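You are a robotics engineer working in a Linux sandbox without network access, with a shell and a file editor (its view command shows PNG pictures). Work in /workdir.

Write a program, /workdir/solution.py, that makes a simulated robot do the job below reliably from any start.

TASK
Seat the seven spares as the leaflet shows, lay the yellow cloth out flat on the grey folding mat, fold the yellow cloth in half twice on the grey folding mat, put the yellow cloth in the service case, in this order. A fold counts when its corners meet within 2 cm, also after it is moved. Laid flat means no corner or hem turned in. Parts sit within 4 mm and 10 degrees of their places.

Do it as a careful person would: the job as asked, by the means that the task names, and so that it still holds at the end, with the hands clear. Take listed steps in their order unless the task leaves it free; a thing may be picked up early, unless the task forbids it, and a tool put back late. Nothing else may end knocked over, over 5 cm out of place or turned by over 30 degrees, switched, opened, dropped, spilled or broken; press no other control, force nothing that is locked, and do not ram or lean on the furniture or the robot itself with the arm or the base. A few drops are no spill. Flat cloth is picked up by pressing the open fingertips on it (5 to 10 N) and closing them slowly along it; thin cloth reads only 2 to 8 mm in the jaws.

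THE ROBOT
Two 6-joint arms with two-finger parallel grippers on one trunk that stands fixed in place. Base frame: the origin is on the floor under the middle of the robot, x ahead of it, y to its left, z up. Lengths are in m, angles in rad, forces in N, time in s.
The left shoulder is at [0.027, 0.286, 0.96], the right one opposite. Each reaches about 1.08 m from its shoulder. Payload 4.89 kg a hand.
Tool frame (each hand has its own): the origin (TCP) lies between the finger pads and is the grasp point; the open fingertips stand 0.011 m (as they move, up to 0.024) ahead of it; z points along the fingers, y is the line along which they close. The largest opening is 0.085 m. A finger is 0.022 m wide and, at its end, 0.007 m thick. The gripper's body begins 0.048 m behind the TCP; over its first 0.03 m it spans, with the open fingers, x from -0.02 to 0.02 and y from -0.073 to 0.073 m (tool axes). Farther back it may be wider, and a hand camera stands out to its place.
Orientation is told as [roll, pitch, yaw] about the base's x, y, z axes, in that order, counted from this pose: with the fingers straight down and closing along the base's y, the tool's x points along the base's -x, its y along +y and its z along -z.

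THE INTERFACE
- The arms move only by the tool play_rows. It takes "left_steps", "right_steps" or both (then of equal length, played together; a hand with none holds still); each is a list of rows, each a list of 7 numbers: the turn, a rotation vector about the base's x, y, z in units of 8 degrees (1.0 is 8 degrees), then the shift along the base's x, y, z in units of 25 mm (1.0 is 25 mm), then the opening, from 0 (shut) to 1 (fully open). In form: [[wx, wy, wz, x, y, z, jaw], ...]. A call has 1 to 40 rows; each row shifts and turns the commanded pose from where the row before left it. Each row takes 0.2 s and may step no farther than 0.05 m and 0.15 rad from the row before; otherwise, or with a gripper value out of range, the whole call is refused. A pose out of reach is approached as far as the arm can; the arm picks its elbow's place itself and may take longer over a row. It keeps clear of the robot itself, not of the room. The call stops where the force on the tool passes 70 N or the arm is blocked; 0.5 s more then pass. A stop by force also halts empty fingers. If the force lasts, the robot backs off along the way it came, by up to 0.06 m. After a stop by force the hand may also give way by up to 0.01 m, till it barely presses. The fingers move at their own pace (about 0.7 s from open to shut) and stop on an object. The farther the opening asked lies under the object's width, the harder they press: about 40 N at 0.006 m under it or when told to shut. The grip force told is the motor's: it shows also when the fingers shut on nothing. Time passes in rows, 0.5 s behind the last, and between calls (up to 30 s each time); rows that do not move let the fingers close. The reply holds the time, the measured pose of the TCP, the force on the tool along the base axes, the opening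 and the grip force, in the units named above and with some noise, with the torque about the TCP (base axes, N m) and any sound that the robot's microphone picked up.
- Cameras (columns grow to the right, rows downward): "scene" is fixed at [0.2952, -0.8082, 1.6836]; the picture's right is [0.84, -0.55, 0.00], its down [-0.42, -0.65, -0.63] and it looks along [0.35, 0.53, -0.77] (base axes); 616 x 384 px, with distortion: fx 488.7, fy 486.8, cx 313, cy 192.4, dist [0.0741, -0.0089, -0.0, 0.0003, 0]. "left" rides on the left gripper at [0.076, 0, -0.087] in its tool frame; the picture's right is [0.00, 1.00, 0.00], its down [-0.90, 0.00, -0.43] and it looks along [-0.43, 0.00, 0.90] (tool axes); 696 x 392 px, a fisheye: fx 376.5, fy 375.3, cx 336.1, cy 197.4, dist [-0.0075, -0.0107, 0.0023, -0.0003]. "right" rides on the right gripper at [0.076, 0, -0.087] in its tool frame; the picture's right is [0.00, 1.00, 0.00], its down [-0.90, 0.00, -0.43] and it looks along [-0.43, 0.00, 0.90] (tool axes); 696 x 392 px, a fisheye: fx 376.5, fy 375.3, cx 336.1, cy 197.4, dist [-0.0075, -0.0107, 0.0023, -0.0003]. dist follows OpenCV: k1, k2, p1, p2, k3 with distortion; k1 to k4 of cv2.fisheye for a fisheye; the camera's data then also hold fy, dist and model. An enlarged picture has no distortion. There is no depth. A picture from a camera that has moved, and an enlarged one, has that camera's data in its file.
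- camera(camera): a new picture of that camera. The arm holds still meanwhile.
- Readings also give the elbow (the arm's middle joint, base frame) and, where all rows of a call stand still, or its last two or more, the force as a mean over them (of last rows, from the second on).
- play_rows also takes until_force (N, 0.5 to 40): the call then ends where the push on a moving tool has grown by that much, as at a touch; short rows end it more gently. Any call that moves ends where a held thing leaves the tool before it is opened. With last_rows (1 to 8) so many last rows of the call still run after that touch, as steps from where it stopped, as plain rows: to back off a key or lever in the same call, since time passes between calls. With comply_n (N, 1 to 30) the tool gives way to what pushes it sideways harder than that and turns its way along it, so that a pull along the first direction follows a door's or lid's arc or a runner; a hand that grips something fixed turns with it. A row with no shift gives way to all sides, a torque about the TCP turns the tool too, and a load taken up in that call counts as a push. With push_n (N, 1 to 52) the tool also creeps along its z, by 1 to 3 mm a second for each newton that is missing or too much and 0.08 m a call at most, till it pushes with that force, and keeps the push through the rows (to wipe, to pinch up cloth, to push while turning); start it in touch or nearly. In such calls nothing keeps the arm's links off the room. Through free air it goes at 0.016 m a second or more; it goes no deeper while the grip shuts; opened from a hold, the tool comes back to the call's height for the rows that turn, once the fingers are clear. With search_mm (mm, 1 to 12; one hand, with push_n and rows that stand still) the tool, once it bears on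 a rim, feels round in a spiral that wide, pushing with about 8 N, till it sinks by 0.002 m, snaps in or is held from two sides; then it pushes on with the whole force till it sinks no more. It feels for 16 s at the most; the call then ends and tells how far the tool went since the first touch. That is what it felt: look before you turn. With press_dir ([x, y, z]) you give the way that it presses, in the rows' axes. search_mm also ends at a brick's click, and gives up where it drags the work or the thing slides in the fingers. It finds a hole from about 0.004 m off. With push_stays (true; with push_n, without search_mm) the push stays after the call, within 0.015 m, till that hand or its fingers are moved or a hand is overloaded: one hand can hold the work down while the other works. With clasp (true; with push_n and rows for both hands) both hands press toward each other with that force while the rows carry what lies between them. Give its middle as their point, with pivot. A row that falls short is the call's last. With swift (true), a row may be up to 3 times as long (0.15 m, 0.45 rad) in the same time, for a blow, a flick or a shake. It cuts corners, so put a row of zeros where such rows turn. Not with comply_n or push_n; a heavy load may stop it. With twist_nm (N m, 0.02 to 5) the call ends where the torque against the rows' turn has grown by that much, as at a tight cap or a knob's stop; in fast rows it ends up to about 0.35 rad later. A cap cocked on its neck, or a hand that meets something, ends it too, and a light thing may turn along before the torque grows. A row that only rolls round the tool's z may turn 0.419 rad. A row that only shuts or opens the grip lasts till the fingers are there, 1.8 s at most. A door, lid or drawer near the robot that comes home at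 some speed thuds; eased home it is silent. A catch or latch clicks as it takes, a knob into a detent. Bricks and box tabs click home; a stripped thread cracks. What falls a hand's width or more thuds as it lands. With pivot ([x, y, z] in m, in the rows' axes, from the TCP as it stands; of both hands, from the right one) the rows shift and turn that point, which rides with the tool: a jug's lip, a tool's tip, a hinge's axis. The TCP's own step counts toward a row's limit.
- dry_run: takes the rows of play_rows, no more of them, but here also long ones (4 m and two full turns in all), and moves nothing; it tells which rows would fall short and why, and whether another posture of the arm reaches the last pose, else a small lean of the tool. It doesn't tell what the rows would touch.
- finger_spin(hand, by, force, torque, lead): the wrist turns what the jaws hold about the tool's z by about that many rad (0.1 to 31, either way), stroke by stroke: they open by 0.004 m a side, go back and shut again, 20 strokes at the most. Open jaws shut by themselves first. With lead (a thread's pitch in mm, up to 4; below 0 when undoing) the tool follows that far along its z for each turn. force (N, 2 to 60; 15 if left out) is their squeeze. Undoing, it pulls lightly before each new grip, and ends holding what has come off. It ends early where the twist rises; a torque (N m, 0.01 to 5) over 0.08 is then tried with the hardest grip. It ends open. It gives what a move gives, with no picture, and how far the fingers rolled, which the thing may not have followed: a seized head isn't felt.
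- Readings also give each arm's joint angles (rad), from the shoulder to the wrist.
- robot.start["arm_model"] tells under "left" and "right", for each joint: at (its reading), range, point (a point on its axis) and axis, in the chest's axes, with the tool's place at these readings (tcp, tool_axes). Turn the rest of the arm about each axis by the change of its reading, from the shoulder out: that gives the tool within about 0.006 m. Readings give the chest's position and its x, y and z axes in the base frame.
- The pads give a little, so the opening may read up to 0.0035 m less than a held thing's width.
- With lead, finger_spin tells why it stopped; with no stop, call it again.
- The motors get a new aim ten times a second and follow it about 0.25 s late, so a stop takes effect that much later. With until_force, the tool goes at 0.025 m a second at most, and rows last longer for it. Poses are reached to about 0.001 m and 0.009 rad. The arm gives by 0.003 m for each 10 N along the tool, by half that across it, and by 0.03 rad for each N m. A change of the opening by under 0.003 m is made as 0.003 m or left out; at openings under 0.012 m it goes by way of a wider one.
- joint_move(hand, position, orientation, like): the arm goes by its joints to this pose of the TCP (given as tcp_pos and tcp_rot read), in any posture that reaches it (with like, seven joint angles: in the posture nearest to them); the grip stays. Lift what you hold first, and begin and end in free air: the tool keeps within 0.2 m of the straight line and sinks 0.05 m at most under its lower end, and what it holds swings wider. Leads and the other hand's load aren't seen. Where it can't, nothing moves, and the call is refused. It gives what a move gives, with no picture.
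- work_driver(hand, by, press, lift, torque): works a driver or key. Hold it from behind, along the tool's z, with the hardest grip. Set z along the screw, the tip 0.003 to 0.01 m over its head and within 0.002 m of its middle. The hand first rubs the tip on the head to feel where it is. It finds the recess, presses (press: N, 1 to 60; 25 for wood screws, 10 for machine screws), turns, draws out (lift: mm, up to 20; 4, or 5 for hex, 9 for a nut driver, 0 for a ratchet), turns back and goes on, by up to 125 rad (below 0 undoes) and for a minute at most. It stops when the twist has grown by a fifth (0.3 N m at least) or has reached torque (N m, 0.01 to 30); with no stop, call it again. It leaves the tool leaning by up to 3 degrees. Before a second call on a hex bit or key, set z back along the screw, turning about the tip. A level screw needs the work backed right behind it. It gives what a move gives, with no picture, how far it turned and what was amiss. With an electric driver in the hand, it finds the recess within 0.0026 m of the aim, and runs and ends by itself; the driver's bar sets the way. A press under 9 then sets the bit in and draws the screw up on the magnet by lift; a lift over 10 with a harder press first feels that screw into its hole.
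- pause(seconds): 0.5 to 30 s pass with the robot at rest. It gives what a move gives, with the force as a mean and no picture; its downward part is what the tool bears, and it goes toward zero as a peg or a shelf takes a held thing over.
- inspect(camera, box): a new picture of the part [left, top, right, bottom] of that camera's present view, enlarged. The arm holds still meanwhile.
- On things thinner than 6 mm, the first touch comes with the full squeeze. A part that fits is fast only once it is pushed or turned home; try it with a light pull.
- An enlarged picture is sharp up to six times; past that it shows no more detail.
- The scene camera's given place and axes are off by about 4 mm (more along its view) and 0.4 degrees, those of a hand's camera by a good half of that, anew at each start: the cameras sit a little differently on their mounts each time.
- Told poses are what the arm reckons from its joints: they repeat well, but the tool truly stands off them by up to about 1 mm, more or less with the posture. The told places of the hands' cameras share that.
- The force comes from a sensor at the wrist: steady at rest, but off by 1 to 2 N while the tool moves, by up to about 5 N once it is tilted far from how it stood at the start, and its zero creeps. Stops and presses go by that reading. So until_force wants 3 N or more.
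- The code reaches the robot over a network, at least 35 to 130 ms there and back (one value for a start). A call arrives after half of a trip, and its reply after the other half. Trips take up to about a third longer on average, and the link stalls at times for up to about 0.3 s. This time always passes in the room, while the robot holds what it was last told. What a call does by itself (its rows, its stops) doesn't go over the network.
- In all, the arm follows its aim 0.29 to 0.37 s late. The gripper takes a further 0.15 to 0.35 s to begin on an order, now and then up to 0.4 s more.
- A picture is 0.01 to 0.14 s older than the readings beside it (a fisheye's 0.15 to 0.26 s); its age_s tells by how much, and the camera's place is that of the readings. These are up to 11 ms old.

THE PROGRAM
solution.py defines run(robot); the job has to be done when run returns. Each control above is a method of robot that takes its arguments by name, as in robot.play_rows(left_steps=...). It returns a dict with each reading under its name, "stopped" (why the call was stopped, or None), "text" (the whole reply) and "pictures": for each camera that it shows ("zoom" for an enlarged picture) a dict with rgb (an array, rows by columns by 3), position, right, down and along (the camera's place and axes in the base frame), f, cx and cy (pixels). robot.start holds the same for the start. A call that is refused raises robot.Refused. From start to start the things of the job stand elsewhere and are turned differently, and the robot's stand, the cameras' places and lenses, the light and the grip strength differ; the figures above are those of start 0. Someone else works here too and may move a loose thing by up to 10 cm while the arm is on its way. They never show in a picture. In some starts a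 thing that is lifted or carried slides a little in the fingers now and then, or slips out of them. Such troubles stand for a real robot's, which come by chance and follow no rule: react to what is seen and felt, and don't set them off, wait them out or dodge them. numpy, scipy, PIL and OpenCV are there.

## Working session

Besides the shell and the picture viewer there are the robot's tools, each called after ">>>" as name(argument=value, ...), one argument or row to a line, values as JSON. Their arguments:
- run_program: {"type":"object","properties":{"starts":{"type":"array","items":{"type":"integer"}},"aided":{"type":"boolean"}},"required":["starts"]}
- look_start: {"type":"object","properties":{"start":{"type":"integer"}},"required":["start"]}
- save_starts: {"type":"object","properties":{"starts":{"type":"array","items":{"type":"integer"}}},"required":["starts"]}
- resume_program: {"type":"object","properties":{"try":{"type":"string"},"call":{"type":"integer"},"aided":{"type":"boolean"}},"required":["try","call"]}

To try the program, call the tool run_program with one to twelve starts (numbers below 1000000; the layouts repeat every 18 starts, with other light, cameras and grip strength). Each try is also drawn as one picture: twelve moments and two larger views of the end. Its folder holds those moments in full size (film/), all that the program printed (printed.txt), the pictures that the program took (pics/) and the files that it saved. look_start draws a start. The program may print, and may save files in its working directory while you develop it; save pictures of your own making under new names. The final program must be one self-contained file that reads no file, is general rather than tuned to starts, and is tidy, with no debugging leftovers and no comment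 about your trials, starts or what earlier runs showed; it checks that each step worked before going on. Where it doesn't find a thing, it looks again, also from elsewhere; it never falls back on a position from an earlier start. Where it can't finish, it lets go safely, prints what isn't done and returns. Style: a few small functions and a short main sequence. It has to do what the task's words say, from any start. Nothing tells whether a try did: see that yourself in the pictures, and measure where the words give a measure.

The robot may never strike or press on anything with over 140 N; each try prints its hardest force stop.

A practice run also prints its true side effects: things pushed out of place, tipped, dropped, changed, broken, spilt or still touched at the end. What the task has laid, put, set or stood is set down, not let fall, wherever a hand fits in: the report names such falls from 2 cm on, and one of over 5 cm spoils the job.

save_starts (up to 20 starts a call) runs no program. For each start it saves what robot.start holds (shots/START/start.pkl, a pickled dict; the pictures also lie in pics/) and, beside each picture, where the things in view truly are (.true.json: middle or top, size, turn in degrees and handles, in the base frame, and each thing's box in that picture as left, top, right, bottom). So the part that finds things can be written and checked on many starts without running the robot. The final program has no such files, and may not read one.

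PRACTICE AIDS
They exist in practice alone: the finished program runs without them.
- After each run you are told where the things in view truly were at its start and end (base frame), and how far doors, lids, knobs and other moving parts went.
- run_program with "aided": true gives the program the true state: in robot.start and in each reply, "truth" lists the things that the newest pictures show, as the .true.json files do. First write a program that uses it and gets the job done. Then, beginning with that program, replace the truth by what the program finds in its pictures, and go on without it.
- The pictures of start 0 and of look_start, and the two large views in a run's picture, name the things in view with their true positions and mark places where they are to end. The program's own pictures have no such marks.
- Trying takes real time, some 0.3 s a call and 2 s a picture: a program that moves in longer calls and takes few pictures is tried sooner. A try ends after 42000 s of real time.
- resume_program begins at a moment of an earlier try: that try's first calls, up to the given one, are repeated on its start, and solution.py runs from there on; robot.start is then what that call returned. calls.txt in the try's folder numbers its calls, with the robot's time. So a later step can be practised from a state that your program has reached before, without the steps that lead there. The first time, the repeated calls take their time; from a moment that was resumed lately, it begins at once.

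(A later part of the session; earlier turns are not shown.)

View /tmp/a.png

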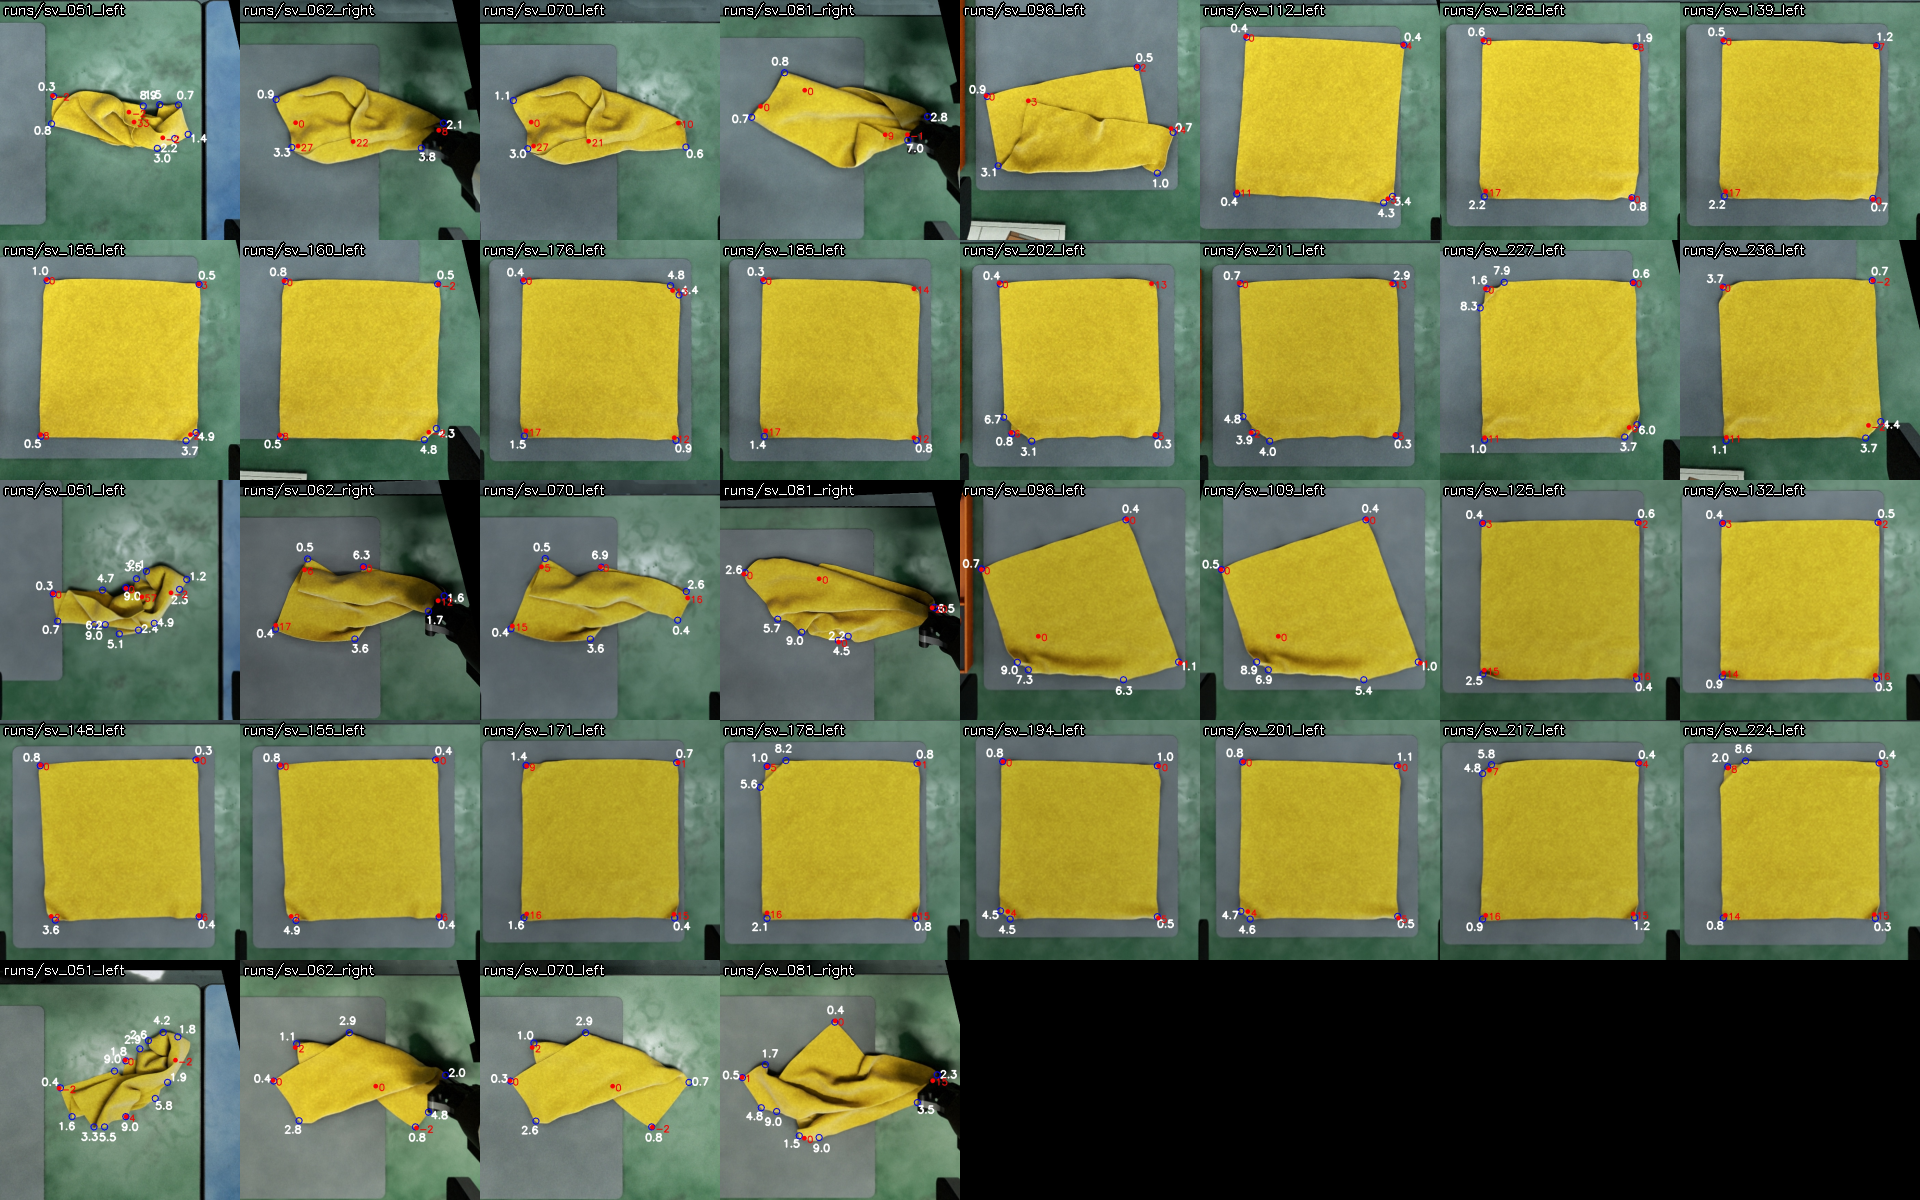

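```bash
cd /workdir && cat build.sh && wc -l src/* && cat src/a_base.py src/b_see.py
```

```text
#!/bin/bash
# usage: build.sh files...   (dev build);  FINAL=1 build.sh files...
cd /workdir/src
if [ -n "$FINAL" ]; then cat "$@" | grep -v '#D$' > ../solution.py; else cat "$@" > ../solution.py; fi
cd ..; python3 -c "import ast;ast.parse(open('solution.py').read())" && wc -l solution.py
  197 src/a_base.py
  135 src/b_see.py
  459 src/c_spares.py
  140 src/d_see.py
  232 src/e_flat.py
   17 src/m_cal.py
   14 src/m_drop.py
   13 src/m_flat.py
   14 src/m_spares.py
   31 src/m_x1.py
   28 src/m_x2.py
   22 src/m_x3.py
   30 src/m_x4.py
   26 src/m_x5.py
   47 src/x_dev.py
   47 src/x_prim.py
 1452 total
"""Pack the service case: seat the seven spares, then flatten the cloth, fold it twice and stow it."""
from collections import namedtuple
from itertools import chain, permutations
from types import SimpleNamespace

import cv2
import numpy as np
from scipy.ndimage import gaussian_filter1d, maximum_filter1d
from scipy.optimize import least_squares
from scipy.spatial.transform import Rotation
import pickle, time  #D
T0 = time.time()  #D
np.set_printoptions(precision=4, suppress=True, linewidth=200)  #D
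def log(*a):  #D
    with open('log.txt', 'a') as f: print(*a, file=f)  #D

HANDS = ('left', 'right')
ARM_ROOT = {'left': np.array([0.06, 0.42, 0.96]), 'right': np.array([0.06, -0.42, 0.96])}
OPEN = 0.085
TABLE = 0.74


class Unfinished(Exception):
    """A step of the job could not be done."""


# ---------------------------------------------------------------- geometry

def wrap(angle, period=360):
    return (angle + period / 2) % period - period / 2


def heading(v):
    return np.degrees(np.arctan2(v[1], v[0]))


def along(degrees):
    return np.array([np.cos(np.radians(degrees)), np.sin(np.radians(degrees))])


def norm(v):
    return np.linalg.norm(v, axis=-1)


def unit(v):
    return np.asarray(v, float) / (norm(v) + 1e-12)


def turned(points, degrees):
    c, s = along(degrees)
    return np.asarray(points, float) @ np.array([[c, s], [-s, c]])


def placed(points, pose):
    """Points given in the frame of a thing at pose (x, y, turn), in the base frame."""
    return pose[:2] + turned(points, pose[2])


def local(points, pose):
    """The reverse of placed."""
    return turned(np.asarray(points)[..., :2] - pose[:2], -pose[2])


def axes(yaw, pitch=0, roll=0):
    """Tool axes; pitch swings the fingers forward and roll to the left, as seen at that yaw."""
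    return Rotation.from_euler('xyz', [roll, -pitch, yaw], degrees=True).as_matrix() @ np.diag([-1, 1, -1])


def tip_ahead(opening):
    return np.interp(opening, [0, 0.02, 0.04, 0.06, OPEN], [0.0245, 0.024, 0.022, 0.0185, 0.011])


def reaches(hand, point, yaw, pitch=0, roll=0):
    """Whether the upper arm and forearm can span the way to the wrist in this pose."""
    fingers = axes(yaw, pitch, roll)[:, 2]
    wrist = point - 0.2421 * fingers - ARM_ROOT[hand]
    offset = np.degrees(np.arcsin(min(1, 0.134 / norm(wrist[:2]))))
    ahead = np.r_[along(heading(wrist) + (offset if hand == 'left' else -offset)), 0]
    link = unit(np.cross(fingers, [-ahead[1], ahead[0], 0]))
    span = wrist - 0.1 * link * np.sign(link @ ahead)
    return np.hypot(span @ ahead, span[2]) < 0.797


def lean(hand, point, yaw, level=False):
    """The least (pitch, roll) that brings a point within reach; level keeps both fingertips equally high."""
    way = along(heading(point - ARM_ROOT[hand]) - yaw)
    if level:
        way = np.array([np.sign(way[0]), 0])
    return way * next((tilt for tilt in range(50) if reaches(hand, point, yaw, *way * tilt)), 50)


# ---------------------------------------------------------------- the robot

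class Arms:
    """Moves and looks. A goal holds any of: p (place), by (shift), yaw, tilt (pitch, roll), w (opening)."""

    def __init__(self, robot):
        self.robot, self.reading = robot, robot.start
        if 'left_tcp_pos' not in self.reading: self.reading = robot.pause(seconds=0.5)  #D
        self.jaw = {hand: OPEN for hand in HANDS}
        self.jaw = {h: min(OPEN, self.width(h)) if self.width(h) > 0.012 else 0. for h in HANDS}  #D
        self.lens = {hand: robot.camera(camera=hand)['pictures'][hand] for hand in HANDS}
        self.mount = {hand: np.zeros(6) for hand in HANDS}
        self.n = 2; self.truth = None  #D

    def pos(self, hand):
        return np.array(self.reading[hand + '_tcp_pos'])

    def angles(self, hand):
        roll, pitch, yaw = np.degrees(self.reading[hand + '_tcp_rot'])
        middle = -35 if hand == 'left' else 35
        return np.array([middle + wrap(yaw - middle), -pitch, roll])

    def width(self, hand):
        return self.reading[hand + '_width']

    def say(s, tag, *hs):  #D
        for h in hs: log('%3d %4.0fs(%4.0f) %-8s %-5s p=%s a=%s w=%.4f F=%s g=%.0f' % (s.n, s.reading['clock'], time.time() - T0, tag, h, s.pos(h), s.angles(h).round(), s.width(h), np.array(s.reading[h + '_ft_force']), s.reading[h + '_finger_force']))  #D
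    def thing(s, name):  #D
        return [t for t in s.truth or [] if name in t['name']]  #D
    def rows(self, legs, step):
        """Rows for the legs, each a dict of goals by hand, and where they end."""
        now = {hand: np.r_[self.pos(hand), self.angles(hand), self.jaw[hand]]
               for hand in HANDS if any(hand in leg for leg in legs)}
        rows = {hand: [] for hand in now}
        for leg in legs:
            then = {}
            for hand, old in now.items():
                goal = leg.get(hand, {})
                point = goal.get('p', old[:3]) + np.array(goal.get('by', (0, 0, 0)))
                yaw = goal.get('yaw', old[3])
                tilt = goal.get('tilt', lean(hand, point, yaw) if 'p' in goal else old[4:6])
                then[hand] = np.r_[point, yaw, tilt, goal.get('w', old[6])]
            count = leg.get('n') or int(max(max(norm((then[h] - now[h])[:3]) / leg.get('step', step),
                                                norm((then[h] - now[h])[3:6]) / 7.5) for h in now)) + 1
            for hand in now:
                path = np.linspace(now[hand], then[hand], count + 1)
                for a, b in zip(path, path[1:]):
                    turn = Rotation.from_matrix(axes(*b[3:6]) @ axes(*a[3:6]).T).as_rotvec(degrees=True)
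                    opening = b[6] if 'n' in leg else then[hand][6]
                    rows[hand].append(np.r_[turn / 8, (b - a)[:3] / 0.025, np.clip(opening / OPEN, 0, 1)].tolist())
            now = then
        return rows, now

    def move(self, *legs, step=0.045, **options):
        """Play the legs; tells whether every hand got to its goal."""
        rows, end = self.rows(legs, step)
        for first in range(0, len(next(iter(rows.values()))), 40):
            steps = {hand + '_steps': rows[hand][first:first + 40] for hand in rows}
            self.reading = self.robot.play_rows(**steps, **options)
            self.n += 1  #D
            if self.reading['stopped']:
                if 'as much as was asked' not in self.reading['stopped']: log('  STOPPED', self.n, self.reading['stopped'])  #D
                break
        self.jaw.update({hand: end[hand][6] for hand in end})
        for h in end:  #D
            if norm(end[h][:3] - self.pos(h)) > 0.008 and not options: log('  SHORT', self.n, h, end[h], self.pos(h), self.angles(h), [l for l in self.reading['text'].split('\n') if not l.startswith(('left_', 'right_', 'chest', 'clock'))])  #D
        if 'sound' in self.reading['text'] or 'hear' in self.reading['text']: log('  SOUND', self.n, [l for l in self.reading['text'].split('\n') if 'sound' in l or 'hear' in l])  #D
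        return not self.reading['stopped'] and all(norm(end[hand][:3] - self.pos(hand)) < 0.006 for hand in end)

    def go(self, hand, *goals, **options):
        return self.move(*[{hand: goal} for goal in goals], **options)

    def park(self, hand):
        """Lift a hand and draw it back to its own side."""
        here = self.pos(hand)
        self.go(hand, dict(p=[*here[:2], max(here[2], TABLE + 0.2)]),
                dict(p=[0.38, 0.58 if hand == 'left' else -0.58, TABLE + 0.42], yaw=0))

    def look(self, hand, at=None, radius=None):
        """A still picture from a hand: its whole view, or enlarged round a point."""
        self.reading = self.robot.pause(seconds=0.5)
        if at is None:
            reply = self.robot.camera(camera=hand)
            self.n += 2; self.truth = reply.get('truth')  #D
            return trued(reply['pictures'][hand], self.mount[hand])
        frame = axes(*self.angles(hand))
        right, down, ahead = np.array([[0, 1, 0], [-0.9, 0, -0.43], [-0.43, 0, 0.9]]) @ frame.T
        view = dict(self.lens[hand], position=self.pos(hand) + frame @ [0.076, 0, -0.087],
                    right=right, down=down, along=ahead)
        rim = project(view, [np.add(at, [*radius * along(a), 0]) for a in range(0, 360, 30)])
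        low = np.clip(rim.min(0), 0, [636, 332])
        high = np.clip(rim.max(0), low + 60, [696, 392])
        reply = self.robot.inspect(camera=hand, box=[int(v) for v in (*low, *high)])
        self.n += 2; self.truth = reply.get('truth')  #D
        return trued(reply['pictures']['zoom'], self.mount[hand])

    def view(self, hand, at, radius, height, yaw=0, pitch=0, back=0.03):
        """Bring a hand as nearly over a point as it reaches, height above the table, and look at the point."""
        point = np.r_[at[:2] - along(yaw) * (back + height * np.tan(np.radians(pitch))), TABLE + height]
        while not reaches(hand, point, yaw, *lean(hand, point, yaw).clip(-10, 10) + [pitch, 0]):
            point[:2] -= 0.005 * unit(point[:2] - ARM_ROOT[hand][:2])
        tilt = (pitch, 0) if reaches(hand, point, yaw, pitch) else lean(hand, point, yaw).clip(-10, 10) + [pitch, 0]
        here = self.pos(hand)
        rise = [dict(p=[*here[:2], min(point[2], TABLE + 0.16)])] if here[2] < min(point[2], TABLE + 0.14) - 0.005 else []
        self.go(hand, *rise, dict(p=point, yaw=yaw, tilt=tilt))
        return self.look(hand, at, radius)


# ---------------------------------------------------------------- pictures

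def trued(pic, mount):
    """The picture with its camera's place and axes corrected by mount (a turn and a shift)."""
    frame = np.array([pic['right'], pic['down'], pic['along']]).T
    right, down, ahead = (frame @ Rotation.from_rotvec(mount[:3]).as_matrix()).T
    return dict(pic, right=right, down=down, along=ahead, position=pic['position'] + frame @ mount[3:])


def project(pic, points):
    frame = np.array([pic['right'], pic['down'], pic['along']]).T
    x, y, z = np.moveaxis((np.asarray(points, float) - pic['position']) @ frame, -1, 0)
    if pic.get('model') == 'fisheye':
        r = np.hypot(x, y) + 1e-12
        angle = np.arctan2(r, z)
        scale = angle * np.polyval([*pic['dist'][::-1], 1], angle ** 2) / r
    else:
        scale = 1 / np.maximum(z, 1e-6)
    return np.stack([pic['cx'] + pic['f'] * x * scale, pic['cy'] + pic.get('fy', pic['f']) * y * scale], -1)


def unproject(pic, pixel, z):
    """Where the ray through a pixel of an enlarged picture meets height z."""
    ray = (pixel - [pic['cx'], pic['cy']]) / pic['f'] @ np.array([pic['right'], pic['down']]) + pic['along']
    return pic['position'] + ray * (z - pic['position'][2]) / ray[2]


def sample(pic, places, z):
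    """The colours at a grid of places (x, y) at height z, NaN where unseen."""
    u, v = np.moveaxis(project(pic, np.dstack([places, np.full(places.shape[:2], z)])), -1, 0).astype(np.float32)
    return cv2.remap(pic['rgb'].astype(np.float32), u, v, cv2.INTER_LINEAR, borderValue=(np.nan,) * 3)


def grid(mid, half, px):
    """Places px apart round mid: rows along x, columns along y."""
    n = round(half / px)
    return mid[:2] + np.dstack(np.mgrid[-n:n + 1, -n:n + 1]) * px


def blur(image, sigma):
    return cv2.GaussianBlur(image, (0, 0), sigma)


def paint(image, colour):
    """How surely each pixel has a colour, from 0 to 1."""
    red, green, blue = np.moveaxis(np.log(image + 12), -1, 0)
    a, b = red - green, blue - green
    grey = (0.2 - abs(a), 0.2 - abs(b), (a + b) / 2 + 0.13)
    margins = {'green': (-0.05 - a, -0.04 - b, a + 0.7), 'red': (a - 1.1,), 'blue': (-0.5 - a, b - 0.05),
               'orange': (a - 0.08, 1 - a, -0.35 - b), 'brown': (a - 0.05, -0.25 - b),
               'amber': (a - 0.05, 0.6 - a, -0.85 - b), 'yellow': (a + 0.02, 0.45 - a, -0.6 - b),
               'pale': (0.18 - abs(a), b + 0.45, green - 5), 'grey': grey, 'dark': (*grey, 5.2 - green),
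               'white': ((green - 5.22) / 6, 0.25 - abs(a)), 'black': ((4.5 - np.maximum(red, green)) / 18,)}[colour]
    return np.nan_to_num(np.clip(0.5 + 12 * np.min(margins, 0), 0, 1))


def edges(image):
    """Edge directions as complex numbers of twice their angle, about 1 long on a clear edge."""
    dx, dy = np.nan_to_num(np.gradient(np.atleast_3d(blur(np.log(image + 25), 1)), axis=(0, 1)))
    field = ((dx + 1j * dy) ** 2).sum(-1)
    return field / (2.5 * blur(abs(field), 3) + 0.002)


def foam_only(image):
    """One channel in which the foam's top stands out from both the dark walls and the orange floors of its pockets."""
    shade = image[..., 2:] - 0.55 * image[..., :1]
    return 100 * np.clip(shade / np.median(np.r_[shade[shade > 8], 25]), 0.4, 1.3)


def circle(radius, x=0, y=0):
    """Outlines are given in mm and kept as rows of (x, y, normal) in m."""
    out = along(np.arange(0, 360, 7.5)).T
    return np.c_[([x, y] + radius * out) / 1000, out]


def stroke(a, b):
    dx, dy = unit(np.subtract(b, a))
    count = int(np.clip(norm(np.subtract(b, a)) / 2.5, 2, 14))
    return np.c_[np.linspace(a, b, count + 2)[1:-1] / 1000, np.tile([dy, -dx], (count, 1))]


def box(dx, dy, x=0, y=0):
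    corners = np.array([[dx, dy], [-dx, dy], [-dx, -dy], [dx, -dy]]) + [x, y]
    return np.vstack([stroke(a, b) for a, b in zip(corners, np.roll(corners, -1, 0))])


def match(pics, marks, mid, reach, px, turns=(0,), floor=TABLE):
    """Scores for every turn and place near mid. A mark is (mm above floor, outline, 'edge', 'rim' or colour, weight)."""
    pad = int(max(norm(shape[:, :2]).max() for _, shape, _, _ in marks) / px) + 2
    half = round(reach / px)
    size = 2 * half + 1
    score, seen = np.zeros((len(turns), size, size), np.float32), np.zeros((size, size))
    for pic in pics:
        maps = {z: sample(pic, grid(mid, (half + pad) * px, px), floor + z / 1000) for z in {mark[0] for mark in marks}}
        fields = {}
        for z, shape, cue, weight in marks:
            if (z, cue) not in fields:
                image = foam_only(maps[z]) if cue == 'rim' else maps[z]
                fields[z, cue] = edges(image) if cue in ('edge', 'rim') else paint(image, cue)
            field = fields[z, cue]
            for k, turn in enumerate(turns):
                cells = np.rint(turned(shape[:, :2], turn) / px).astype(int) + pad
                ways = (turned(shape[:, 2:], turn) @ [1, -1j]) ** 2 if np.iscomplexobj(field) else np.ones(len(shape))
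                for (i, j), way in zip(cells, (ways * weight / len(shape)).tolist()):
                    score[k] += (field[i:i + size, j:j + size] * way).real
        seen += ~np.isnan(maps[z][pad:-pad, pad:-pad, 0])
    return score / np.maximum(seen, min(2, len(pics))) / sum(max(mark[3], 0) for mark in marks)


def locate(pics, marks, mid, reach, px, turns=(0,), floor=TABLE):
    """The best score near mid and its pose (x, y, turn)."""
    score = match(pics, marks, mid, reach, px, turns, floor)
    k, i, j = np.unravel_index(score.argmax(), score.shape)
    return score.max(), np.r_[mid[:2] + (np.array([i, j]) - round(reach / px)) * px, turns[k]]


def calibrate(pics, landmarks, pose, px):
    """How a camera truly sits on its hand, from a thing's landmarks (mark, place on it) in several views."""
    sightings = []
    for pic in pics:
        for mark, spot in landmarks:
            score, at = locate([pic], [mark], placed(spot, pose), 50 * px, px, (pose[2],))
            z = TABLE + mark[0] / 1000
            if score > 0.3:
                sightings.append((pic, project(pic, [*at[:2], z]), z, spot))

    def misses(x):
        seen = [unproject(trued(pic, x[:6]), pixel, z)[:2] - placed(spot, x[6:]) for pic, pixel, z, spot in sightings]
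        return np.r_[np.ravel(seen) / 0.0003, x[:3] / 0.004, x[3:6] / 0.0025]

    fit = least_squares(misses, np.r_[np.zeros(6), pose], loss='soft_l1', x_scale='jac')
    log('   calib', len(sightings), np.degrees(fit.x[:3]), fit.x[3:6] * 1000, fit.x[6:], np.median(abs(fit.fun)) * 0.3)  #D
    return fit.x[:6], fit.x[6:]
```

```bash
cd /workdir && cat src/d_see.py src/e_flat.py
```

```text
# ---------------------------------------------------------------- seeing the cloth

CLOTH, CLOTH_TOP = 0.273, MAT_TOP + 0.002
SIDE = {'left': 1, 'right': -1}
Tip = namedtuple('Tip', 'at out flaw index', defaults=(0, 0))
Cloth = namedtuple('Cloth', 'outline area tips pic')


def cross(a, b):
    return a[..., 0] * b[..., 1] - a[..., 1] * b[..., 0]


def fit_line(points):
    """A point on the best line, its direction from the first point to the last, and the largest miss."""
    middle = points.mean(0)
    way = np.linalg.svd(points - middle, full_matrices=False)[2][0]
    return middle, way * np.sign(way @ (points[-1] - points[0])), abs(cross(points - middle, way)).max()


def meet(a, b):
    return a[0] + a[1] * cross(b[0] - a[0], b[1]) / (cross(a[1], b[1]) + 1e-9)


def tips_of(outline):
    """The outline's sharp turns; the flaw tells how unlike a true corner each one looks."""
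    before, after = outline - np.roll(outline, 12, 0), np.roll(outline, -12, 0) - outline
    turn = np.arctan2(cross(before, after), (before * after).sum(1))
    tips = []
    for i in np.flatnonzero((turn > 0.6) & (turn == maximum_filter1d(turn, 25, mode='wrap'))):
        a, b = (fit_line(outline.take(i + way * np.arange(4, 24), 0, mode='wrap')) for way in (-1, 1))
        angle = np.degrees(np.arccos(np.clip(a[1] @ b[1], -1, 1)))
        flaw = max(0, (angle - 98) / 10, (75 - angle) / 40) + norm(meet(a, b) - outline[i]) / 0.004 + max(a[2], b[2]) / 0.003
        tips.append(Tip(outline[i], -unit(a[1] + b[1]), min(flaw, 9), i))
    return tips


def trace(pic, mid, half, scene, px=0.0006):
    """The largest yellow patch near mid, with its outline anticlockwise in 1 mm steps; None if there is none."""
    places = grid(mid, half, px)
    mask = (paint(blur(sample(pic, places, CLOTH_TOP), 1), 'yellow') > 0.5) & ~off_limits(places, scene)
    _, patches = cv2.connectedComponents(cv2.morphologyEx(np.uint8(mask), cv2.MORPH_CLOSE, np.ones((5, 5))))
    sizes = np.bincount(patches[mask], minlength=1)
    if sizes.max() * px ** 2 < 0.005:
        return None
    border = cv2.findContours(np.uint8(patches == sizes.argmax()), cv2.RETR_EXTERNAL, cv2.CHAIN_APPROX_NONE)[0][0][:, 0]
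    points = gaussian_filter1d(places[border[:, 1], border[:, 0]], 1, axis=0, mode='wrap')
    area = cross(points, np.roll(points, -1, 0)).sum() / 2
    points = points[::int(np.sign(area))]
    way = np.r_[0, norm(np.diff(points, axis=0)).cumsum()]
    outline = np.c_[tuple(np.interp(np.arange(0, way[-1], 0.001), way, part) for part in points.T)]
    return Cloth(outline, abs(area) / CLOTH ** 2, tips_of(outline), pic)


def stand_by(arms, hand, scene):
    """Take an empty hand out of the other's way."""
    here, spot = arms.pos(hand), np.r_[np.maximum(scene.mat[:2] + [-0.15, SIDE[hand] * 0.38], [0.42, -1]), TABLE + 0.26]
    if norm(here - spot) > 0.02:
        arms.go(hand, dict(p=[*here[:2], max(here[2], TABLE + 0.2)]), dict(p=spot, yaw=0))


def see_cloth(arms, scene, at, hand='left', radius=0.24):
    """The cloth from above, the view centred on it; None if it is not near at."""
    for _ in range(3):
        arms.jaw[hand] = OPEN
        cloth = trace(arms.view(hand, np.r_[at[:2], CLOTH_TOP], radius, 0.16 + radius, back=0.33 * radius), at, radius + 0.04, scene)
        if cloth is None:
            return None
        middle = (cloth.outline.min(0) + cloth.outline.max(0)) / 2
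        pixels = project(cloth.pic, np.c_[cloth.outline, np.full(len(cloth.outline), CLOTH_TOP)])
        if pixels.min() > 8 and (pixels < np.subtract(cloth.pic['rgb'].shape[1::-1], 8)).all() and norm(middle - at[:2]) < 0.09:
            break
        at = middle
    draw(arms, cloth, middle, hand)  #D
    return cloth


def find_cloth(arms, scene, at):
    """The cloth near at or anywhere else on the table."""
    places = [at, *placed([[0, 0.28], [0, 0], [0.15, 0.3], [0, -0.3], [0, -0.6], [0, 0.55]], scene.mat)]
    for place in places:
        hand = 'left' if place[1] > scene.mat[1] - 0.2 else 'right'
        stand_by(arms, HANDS[hand == 'left'], scene)
        cloth = see_cloth(arms, scene, place, hand)
        if cloth:
            return cloth
    raise Unfinished('the cloth was not found')


def corners_of(cloth):
    """Where the cloth's four sides would meet: near right, far right, far left, near left."""
    centre, _, turn = cv2.minAreaRect(np.float32(cloth.outline))
    sides = []
    for way in wrap(turn, 90) + np.array([180, -90, 0, 90]):
        out, across = local(cloth.outline, np.r_[centre, way]).T
        on_side = np.flatnonzero((out > 0) & (abs(across) < 0.7 * abs(across).max()))
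        sides.append(fit_line(cloth.outline[on_side]))
    return np.array([meet(a, b) for a, b in zip(sides, sides[1:] + sides[:1])])


def dents(cloth):
    """The corners and stretches of hem that fall short of the cloth's four sides."""
    corners, found = corners_of(cloth), []
    for before, corner, after in zip(np.roll(corners, 1, 0), corners, np.roll(corners, -1, 0)):
        found.append(Tip(corner, unit(unit(corner - before) + unit(corner - after))))
        found += [Tip(at, turned(unit(after - corner), -90)) for at in np.linspace(corner, after, 12)[2:-2]]
    depth = [-cv2.pointPolygonTest(np.float32(cloth.outline * 1000), tuple(tip.at * 1000), True) / 1000 for tip in found]
    log('   dents', np.round(np.array(depth[::9]) * 1000, 1), np.round(np.reshape(depth, (4, 9))[:, 1:].max(1) * 1000, 1), 'sides', sides_of(corners).round(3), 'diag', norm(corners[:2] - corners[2:]).round(3))  #D
    return [tip for tip, short in zip(found, depth) if short > 0.007]


def sides_of(corners):
    return norm(corners - np.roll(corners, -1, 0))


def on_mat(points, scene):
    return abs(local(points, scene.mat)).max() < 0.181


def edge_near(arms, hand, tip):
    """The cloth's outermost point at a tip, from close by; None if no edge is there any more."""
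    pic = arms.look(hand, np.r_[tip.at, CLOTH_TOP], 0.04)
    steps = np.dstack(np.mgrid[-0.03:0.02:0.0004, -0.014:0.014:0.0004])
    yellow = steps[paint(blur(sample(pic, placed(steps, np.r_[tip.at, heading(tip.out)]), CLOTH_TOP), 1), 'yellow') > 0.5]
    if len(yellow) < 100 or yellow[:, 0].max() > 0.019:
        log('   no edge', hand, len(yellow))  #D
        return None
    log('   edge', hand, (yellow[:, 0].max() * 1000).round(1), (yellow[yellow[:, 0] > yellow[:, 0].max() - 0.006, 1].mean() * 1000).round(1))  #D
    return placed([yellow[:, 0].max(), yellow[yellow[:, 0] > yellow[:, 0].max() - 0.006, 1].mean()], np.r_[tip.at, heading(tip.out)])


def draw(arms, cloth, mid, tag):  #D
    im = np.nan_to_num(sample(cloth.pic, grid(mid, 0.21, 0.0006), CLOTH_TOP)).astype(np.uint8)[..., ::-1].copy()  #D
    cr = lambda p: tuple(int(v) for v in ((np.asarray(p)[:2] - mid[:2]) / 0.0006 + 350)[::-1])  #D
    for t in cloth.tips: cv2.circle(im, cr(t.at), 9, (255, 0, 0), 2); cv2.putText(im, '%.1f' % t.flaw, cr(t.at + 0.02 * t.out - [-0.005, 0.015]), 0, 1, (255, 255, 255), 3)  #D
    tr = (arms.thing('yellow cloth') or [None])[0]  #D
    for c in tr['own_corners'] if tr else []: cv2.circle(im, cr(c), 7, (0, 0, 255), -1); cv2.putText(im, '%d' % round((c[2] - 0.743) * 1000), cr(np.add(c, [0.008, 0.005, 0])), 0, 0.9, (0, 0, 255), 2)  #D
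    cv2.imwrite('sv_%03d_%s.jpg' % (arms.n, tag), im); pickle.dump((cloth.pic, tr, mid), open('sv_%03d_%s.pkl' % (arms.n, tag), 'wb'))  #D
    log('   cloth', arms.n, tag, 'area %.2f' % cloth.area, tr and tr['lies_open'], tr and tr['own_corners'])  #D


# ---------------------------------------------------------------- handling the cloth

def tips_at(hand, at, z, yaw, opening):
    """The goal that sets both fingertips at height z, either side of a point."""
    tilt = lean(hand, np.r_[at, z + 0.06], yaw, level=True)
    frame = axes(yaw, *tilt)
    return dict(p=np.r_[at, z + 0.008 * abs(frame[2, 0])] - frame[:, 2] * tip_ahead(opening), yaw=yaw, tilt=tilt, w=opening)


def raised(goals, dz, **leg):
    return {**{hand: {**goal, 'p': goal['p'] + [0, 0, dz]} for hand, goal in goals.items()}, **leg}


def each(hands, n=None, **goal):
    return {**dict.fromkeys(hands, goal), 'n': n} if n else dict.fromkeys(hands, goal)


def has_cloth(arms, hand):
    return arms.jaw[hand] == 0 and arms.width(hand) > 0.0009


def hand_yaw(hand, tip, usual, scene):
    """The yaw that closes the fingers most nearly across a tip, near the usual one, and what it costs in awkwardness."""
    def cost(yaw):
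        pitch = abs(lean(hand, np.r_[tip.at, MAT_TOP + 0.06], yaw, level=True)[0])
        room = clearance(tip.at - 0.015 * tip.out, yaw, 0.042, MAT_TOP, scene)
        camera = norm(obstacles(scene) - [*tip.at - 0.076 * along(yaw), TABLE + 0.11 - 0.0015 * pitch]).min()
        return (abs(wrap(yaw - 90 - heading(tip.out), 180)) / 30 + max(0, abs(yaw - usual) - 75) / 30 + max(0, pitch - 20) / 5
                + 9 * (room < 0.003) + 9 * (camera < 0.035))

    yaws = -35 * SIDE[hand] + wrap(heading(tip.out) + np.arange(0, 360, 15) + 35 * SIDE[hand])
    return min((cost(yaw), yaw) for yaw in yaws if abs(yaw + 35 * SIDE[hand]) < 145)[::-1]


def hover(arms, goals):
    """Bring hands from wherever they are to 6 cm over their goals; tells whether they got there."""
    far = {hand: goal for hand, goal in goals.items() if norm((arms.pos(hand) - goal['p'])[:2]) > 0.06}
    rise = {hand: dict(by=[0, 0, max(0, TABLE + 0.16 - arms.pos(hand)[2])]) for hand in far}
    return arms.move(*([rise, raised(far, 0.14)] if far else []), raised(goals, 0.06))


def pinch(arms, tips, yaws, opening=0.04):
    """Pinch the cloth at tips: one finger presses on it while the other ploughs the edge up against that one."""
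    for _ in range(3):
        hands = [hand for hand in tips if not has_cloth(arms, hand)]
        outs = {hand: along(yaws[hand] + 90) * np.sign(along(yaws[hand] + 90) @ tips[hand].out) for hand in hands}

        def goals(places):
            return {hand: tips_at(hand, places[hand] - outs[hand] * (opening / 2 - 0.003), MAT_TOP + 0.004, yaws[hand], opening)
                    for hand in hands}

        if not hover(arms, goals({hand: tips[hand].at for hand in hands})):
            return False
        places = {hand: edge_near(arms, hand, tips[hand]) for hand in hands}
        if any(place is None for place in places.values()):
            return False
        down = goals(places)
        for hand in hands:
            down[hand]['tilt'][1] = -1.5 * along(yaws[hand] + 90) @ outs[hand]
        arms.move(raised(down, 0.025), raised(down, 0.006, step=0.01), raised(down, 0, n=3))
        closing = {hand: dict(by=[*outs[hand] * (0.014 - opening) / 2, 0], w=0.014) for hand in hands}
        arms.move(each(hands, 4), {**closing, 'n': 5}, each(hands, w=0), push_n=7)
        arms.move(each(hands, 2, by=[0, 0, 0.02]))
        arms.say('pinch', *hands)  #D
        if all(has_cloth(arms, hand) for hand in tips):
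            return True
    return False


def release(arms):
    """Lower whatever holds the cloth to the table, open it and lift it clear."""
    for hand in HANDS:
        if arms.jaw[hand] == 0:
            if has_cloth(arms, hand) and arms.pos(hand)[2] > TABLE + 0.05:
                arms.go(hand, dict(p=[*arms.pos(hand)[:2], TABLE + 0.04]), step=0.005, until_force=4)
            arms.go(hand, dict(w=0.04), dict(by=[0, 0, 0.06]))


def sweep(arms, tips, z, start, opening=0.022):
    """Skim outward from start inside the tips, just over the cloth, which unrolls what is curled up there."""
    def goals(out, w):
        return {hand: tips_at(hand, tip.at + tip.out * out, z, arms.angles(hand)[0], w) for hand, tip in tips.items()}

    first = [raised(goals(-start, 0), 0.002, step=0.012)]
    if opening:
        first += [raised(goals(opening / 2 - start, opening), 0.002, n=3), each(tips, 2)]
    arms.move(*first, {**goals(0.02 + opening / 2, opening), 'step': 0.008}, each(tips, 2, by=[0, 0, 0.05]))
    arms.jaw.update(dict.fromkeys(tips, opening or 0.02))


def nearer_hand(at, scene):
    return 'left' if at[1] > scene.mat[1] - 0.2 and norm(at - ARM_ROOT['left'][:2]) < norm(at - ARM_ROOT['right'][:2]) + 0.15 else 'right'


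def smooth(arms, scene, tips, z=CLOTH_TOP + 0.004):
    """Sweep over each of the tips with one shut hand."""
    for tip in tips:
        hand = 'left' if tip.at[1] > scene.mat[1] - 0.05 else 'right'
        yaw, cost = hand_yaw(hand, tip._replace(at=tip.at + 0.03 * tip.out), -90 * SIDE[hand], scene)
        stand_by(arms, HANDS[hand == 'left'], scene)
        if cost < 5 and hover(arms, {hand: tips_at(hand, tip.at - 0.06 * tip.out, z, yaw, 0)}):
            sweep(arms, {hand: tip}, z, 0.06, 0)


# ---------------------------------------------------------------- laying the cloth flat

def trail(arms, scene, hand):
    """Let the cloth hang from one hand and draw it out along the mat; tells whether it is still held."""
    def at(y, z):
        return dict(p=[scene.mat[0] - 0.03, scene.mat[1] + y, z], yaw=0)

    here = arms.pos(hand)
    arms.go(hand, dict(p=[*(here[:2] + at(-0.12, 0)['p'][:2]) / 2, TABLE + 0.36]), at(-0.17, TABLE + 0.43), step=0.04)
    if has_cloth(arms, hand):
        arms.go(hand, at(-0.05, TABLE + 0.36), at(0.22, TABLE + 0.08), at(0.28, TABLE + 0.035), step=0.035)
    arms.say('trailed', hand)  #D
    return has_cloth(arms, hand)


def lay(arms, scene, turn_over, widest):
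    """Stretch the cloth between both hands, let it hang before the table and draw it over the edge onto the mat."""
    start, span = (arms.pos('left') + arms.pos('right'))[:2] / 2, (arms.pos('left') - arms.pos('right'))[:2]
    yaws, width, turn = {hand: arms.angles(hand)[0] for hand in HANDS}, norm(span), wrap(heading(span) - 90)
    edge, middle = scene.mat[0] - 0.218, scene.mat[1] + 0.02

    def both(x, z, width, yaw=90, y=middle, skew=0):
        return {hand: dict(p=[*[x, y] + side * along(90 + skew) * width / 2, TABLE + z], yaw=-side * yaw) for hand, side in SIDE.items()}

    legs = []
    for part in 0.25, 0.5, 0.75, 1:
        x, y = start + part * ([edge + 0.1, middle] - start)
        legs.append(both(x, min(0.34, 0.06 + 0.4 * part), width - 0.005, y=y, skew=(1 - part) * turn))
        for hand in HANDS:
            legs[-1][hand]['yaw'] += (1 - part) * (yaws[hand] + 90 * SIDE[hand])
    arms.move(*legs, step=0.04)
    arms.move(both(edge + 0.1, 0.34, max(widest, width)), step=0.005, until_force=3)
    arms.say('taut', *HANDS)  #D
    width = arms.pos('left')[1] - arms.pos('right')[1] - 0.005
    inset = np.clip((CLOTH - width) / 2, 0.012, 0.035)
    end = scene.mat[0] - 0.015 + CLOTH / 2 - inset
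    log('   span %.3f' % width, turn_over, [t['own_corners'] for t in arms.thing('yellow cloth')])  #D
    if not all(has_cloth(arms, hand) for hand in HANDS):
        arms.move(both(end - 0.05, 0.05, width))
        return
    arms.move(both(edge - 0.04, 0.33, width), both(edge - 0.04, 0.08, width), {**both(edge + 0.04, 0.06, width), 'step': 0.04},
              {**both(end - 0.08, 0.05, width), 'step': 0.035}, {**both(end, 0.04, width - 0.004, 45), 'step': 0.02})
    arms.say('laid', *HANDS)  #D
    if turn_over:
        sweep(arms, {hand: Tip(np.array([end + inset, middle + side * (width / 2 + inset)]), unit([1, side])) for hand, side in SIDE.items()},
              CLOTH_TOP + 0.004, inset * 1.414)


def best_pair(cloth, scene, last):
    """The two tips most like neighbouring corners, for the left and the right hand, and the hands' yaws; or None."""
    pairs = []
    for a, b in permutations(cloth.tips, 2):
        span = a.at - b.at
        if 0.18 < norm(span) < 0.3 and abs(wrap(heading(span) - 80)) < 90:
            beyond = cross(span, cloth.outline.mean(0) - b.at) < 0
            first, second = (a, b) if beyond else (b, a)
            hem = np.roll(cloth.outline, -first.index, 0)[:(second.index - first.index) % len(cloth.outline)]
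            again = sum(norm(tip.at - place) < 0.05 for tip in (a, b) for place in last)
            cost = (a.flaw + b.flaw) * (1 if cloth.area < 0.85 else 0.2) + max(0, abs(norm(span) - CLOTH) - 0.005) / 0.015
            cost += abs(cross(hem - b.at, unit(span))).max() / 0.015 + again + abs(wrap(heading(span) - 90)) / 60
            pairs.append((cost + (not beyond) * (1 if cloth.area < 0.85 else 5), len(pairs), a, b, beyond))
    for cost, _, a, b, beyond in sorted(pairs)[:4]:
        tips = dict(left=a, right=b)
        fits = {hand: hand_yaw(hand, tip, heading(a.at - b.at) - 180 * (hand == 'left'), scene) for hand, tip in tips.items()}
        log('   pair %.1f' % cost, a.at, b.at, beyond, fits)  #D
        if max(fit[1] for fit in fits.values()) < 3:
            return tips, {hand: fit[0] for hand, fit in fits.items()}, beyond
    return None


def take_corner(arms, scene, cloth, last):
    """Pinch the likeliest corner with one hand, far from the last grip if there was one; gives that hand or None."""
    def cost(tip):
        return tip.flaw - sum(norm(tip.at - place) for place in last) / 0.02 + hand_yaw(nearer_hand(tip.at, scene), tip, 0, scene)[1]

    tip = min(cloth.tips, key=cost)
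    hand = nearer_hand(tip.at, scene)
    yaw, cost = hand_yaw(hand, tip, 0, scene)
    log('   corner', hand, tip, yaw, cost)  #D
    stand_by(arms, HANDS[hand == 'left'], scene)
    return hand if cost < 8 and pinch(arms, {hand: tip}, {hand: yaw}) else None


def take_neighbour(arms, scene):
    """With the cloth trailing from a corner in the left hand, pinch the next corner, or the hem near it, with the right."""
    held = arms.pos('left')[:2]
    cloth = see_cloth(arms, scene, held - [0, 0.2], 'right')
    if cloth is None or norm(cloth.outline - held).max() < 0.3:
        return False
    reach = norm(cloth.outline - held)
    axis, ring = unit(cloth.outline[reach.argmax()] - held), np.flatnonzero(abs(reach - 0.26) < 0.02)
    widest = ring[abs(cross(cloth.outline[ring] - held, axis)).argmax()]
    hem = Tip(cloth.outline[widest], turned(unit(np.diff(cloth.outline.take([widest - 8, widest + 8], 0, mode='wrap'), axis=0)[0]), -90), 1.5)
    tip = min([hem] + [tip for tip in cloth.tips if 0.21 < norm(tip.at - held) < 0.28], key=lambda tip: tip.flaw)
    yaw, cost = hand_yaw('right', tip, heading(held - tip.at), scene)
    log('   neighbour', tip, yaw, cost)  #D
    return cost < 4 and pinch(arms, {'right': tip}, {'right': yaw})


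def flatten(arms, scene):
    """Lay the cloth out flat on the mat, taking it up again by better corners until it is."""
    at, last, areas, smoothed = placed([0, 0.28], scene.mat), [], [0], False
    for _ in range(14):
        cloth = find_cloth(arms, scene, at)
        at = scene.mat[:2] + [-0.015, 0.02]
        if cloth.area > 0.85:
            flaws = dents(cloth)
            if not flaws and sides_of(corners_of(cloth)).min() > CLOTH - 0.014 and on_mat(cloth.outline, scene):
                return cloth
            if 0 < len(flaws) < 9 and not smoothed:
                smooth(arms, scene, flaws)
                smoothed = True
                continue
        gaining = cloth.area > 0.5 and (len(areas) < 3 or cloth.area > min(0.85, max(areas[:-1]) + 0.05))
        pair = gaining and best_pair(cloth, scene, last)
        areas, smoothed = areas + [cloth.area] if pair else [0], False
        if pair:
            if pinch(arms, *pair[:2]):
                lay(arms, scene, pair[2], 0.25 if cloth.area > 0.85 else 0.3)
        else:
            hand = take_corner(arms, scene, cloth, last if len(last) == 1 else [])
            if hand and trail(arms, scene, hand) and hand == 'left' and take_neighbour(arms, scene):
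                lay(arms, scene, False, 0.3)
        last = [arms.pos(hand)[:2] for hand in HANDS if arms.pos(hand)[2] < TABLE + 0.12]
        release(arms)
    raise Unfinished('the cloth could not be laid flat')
```

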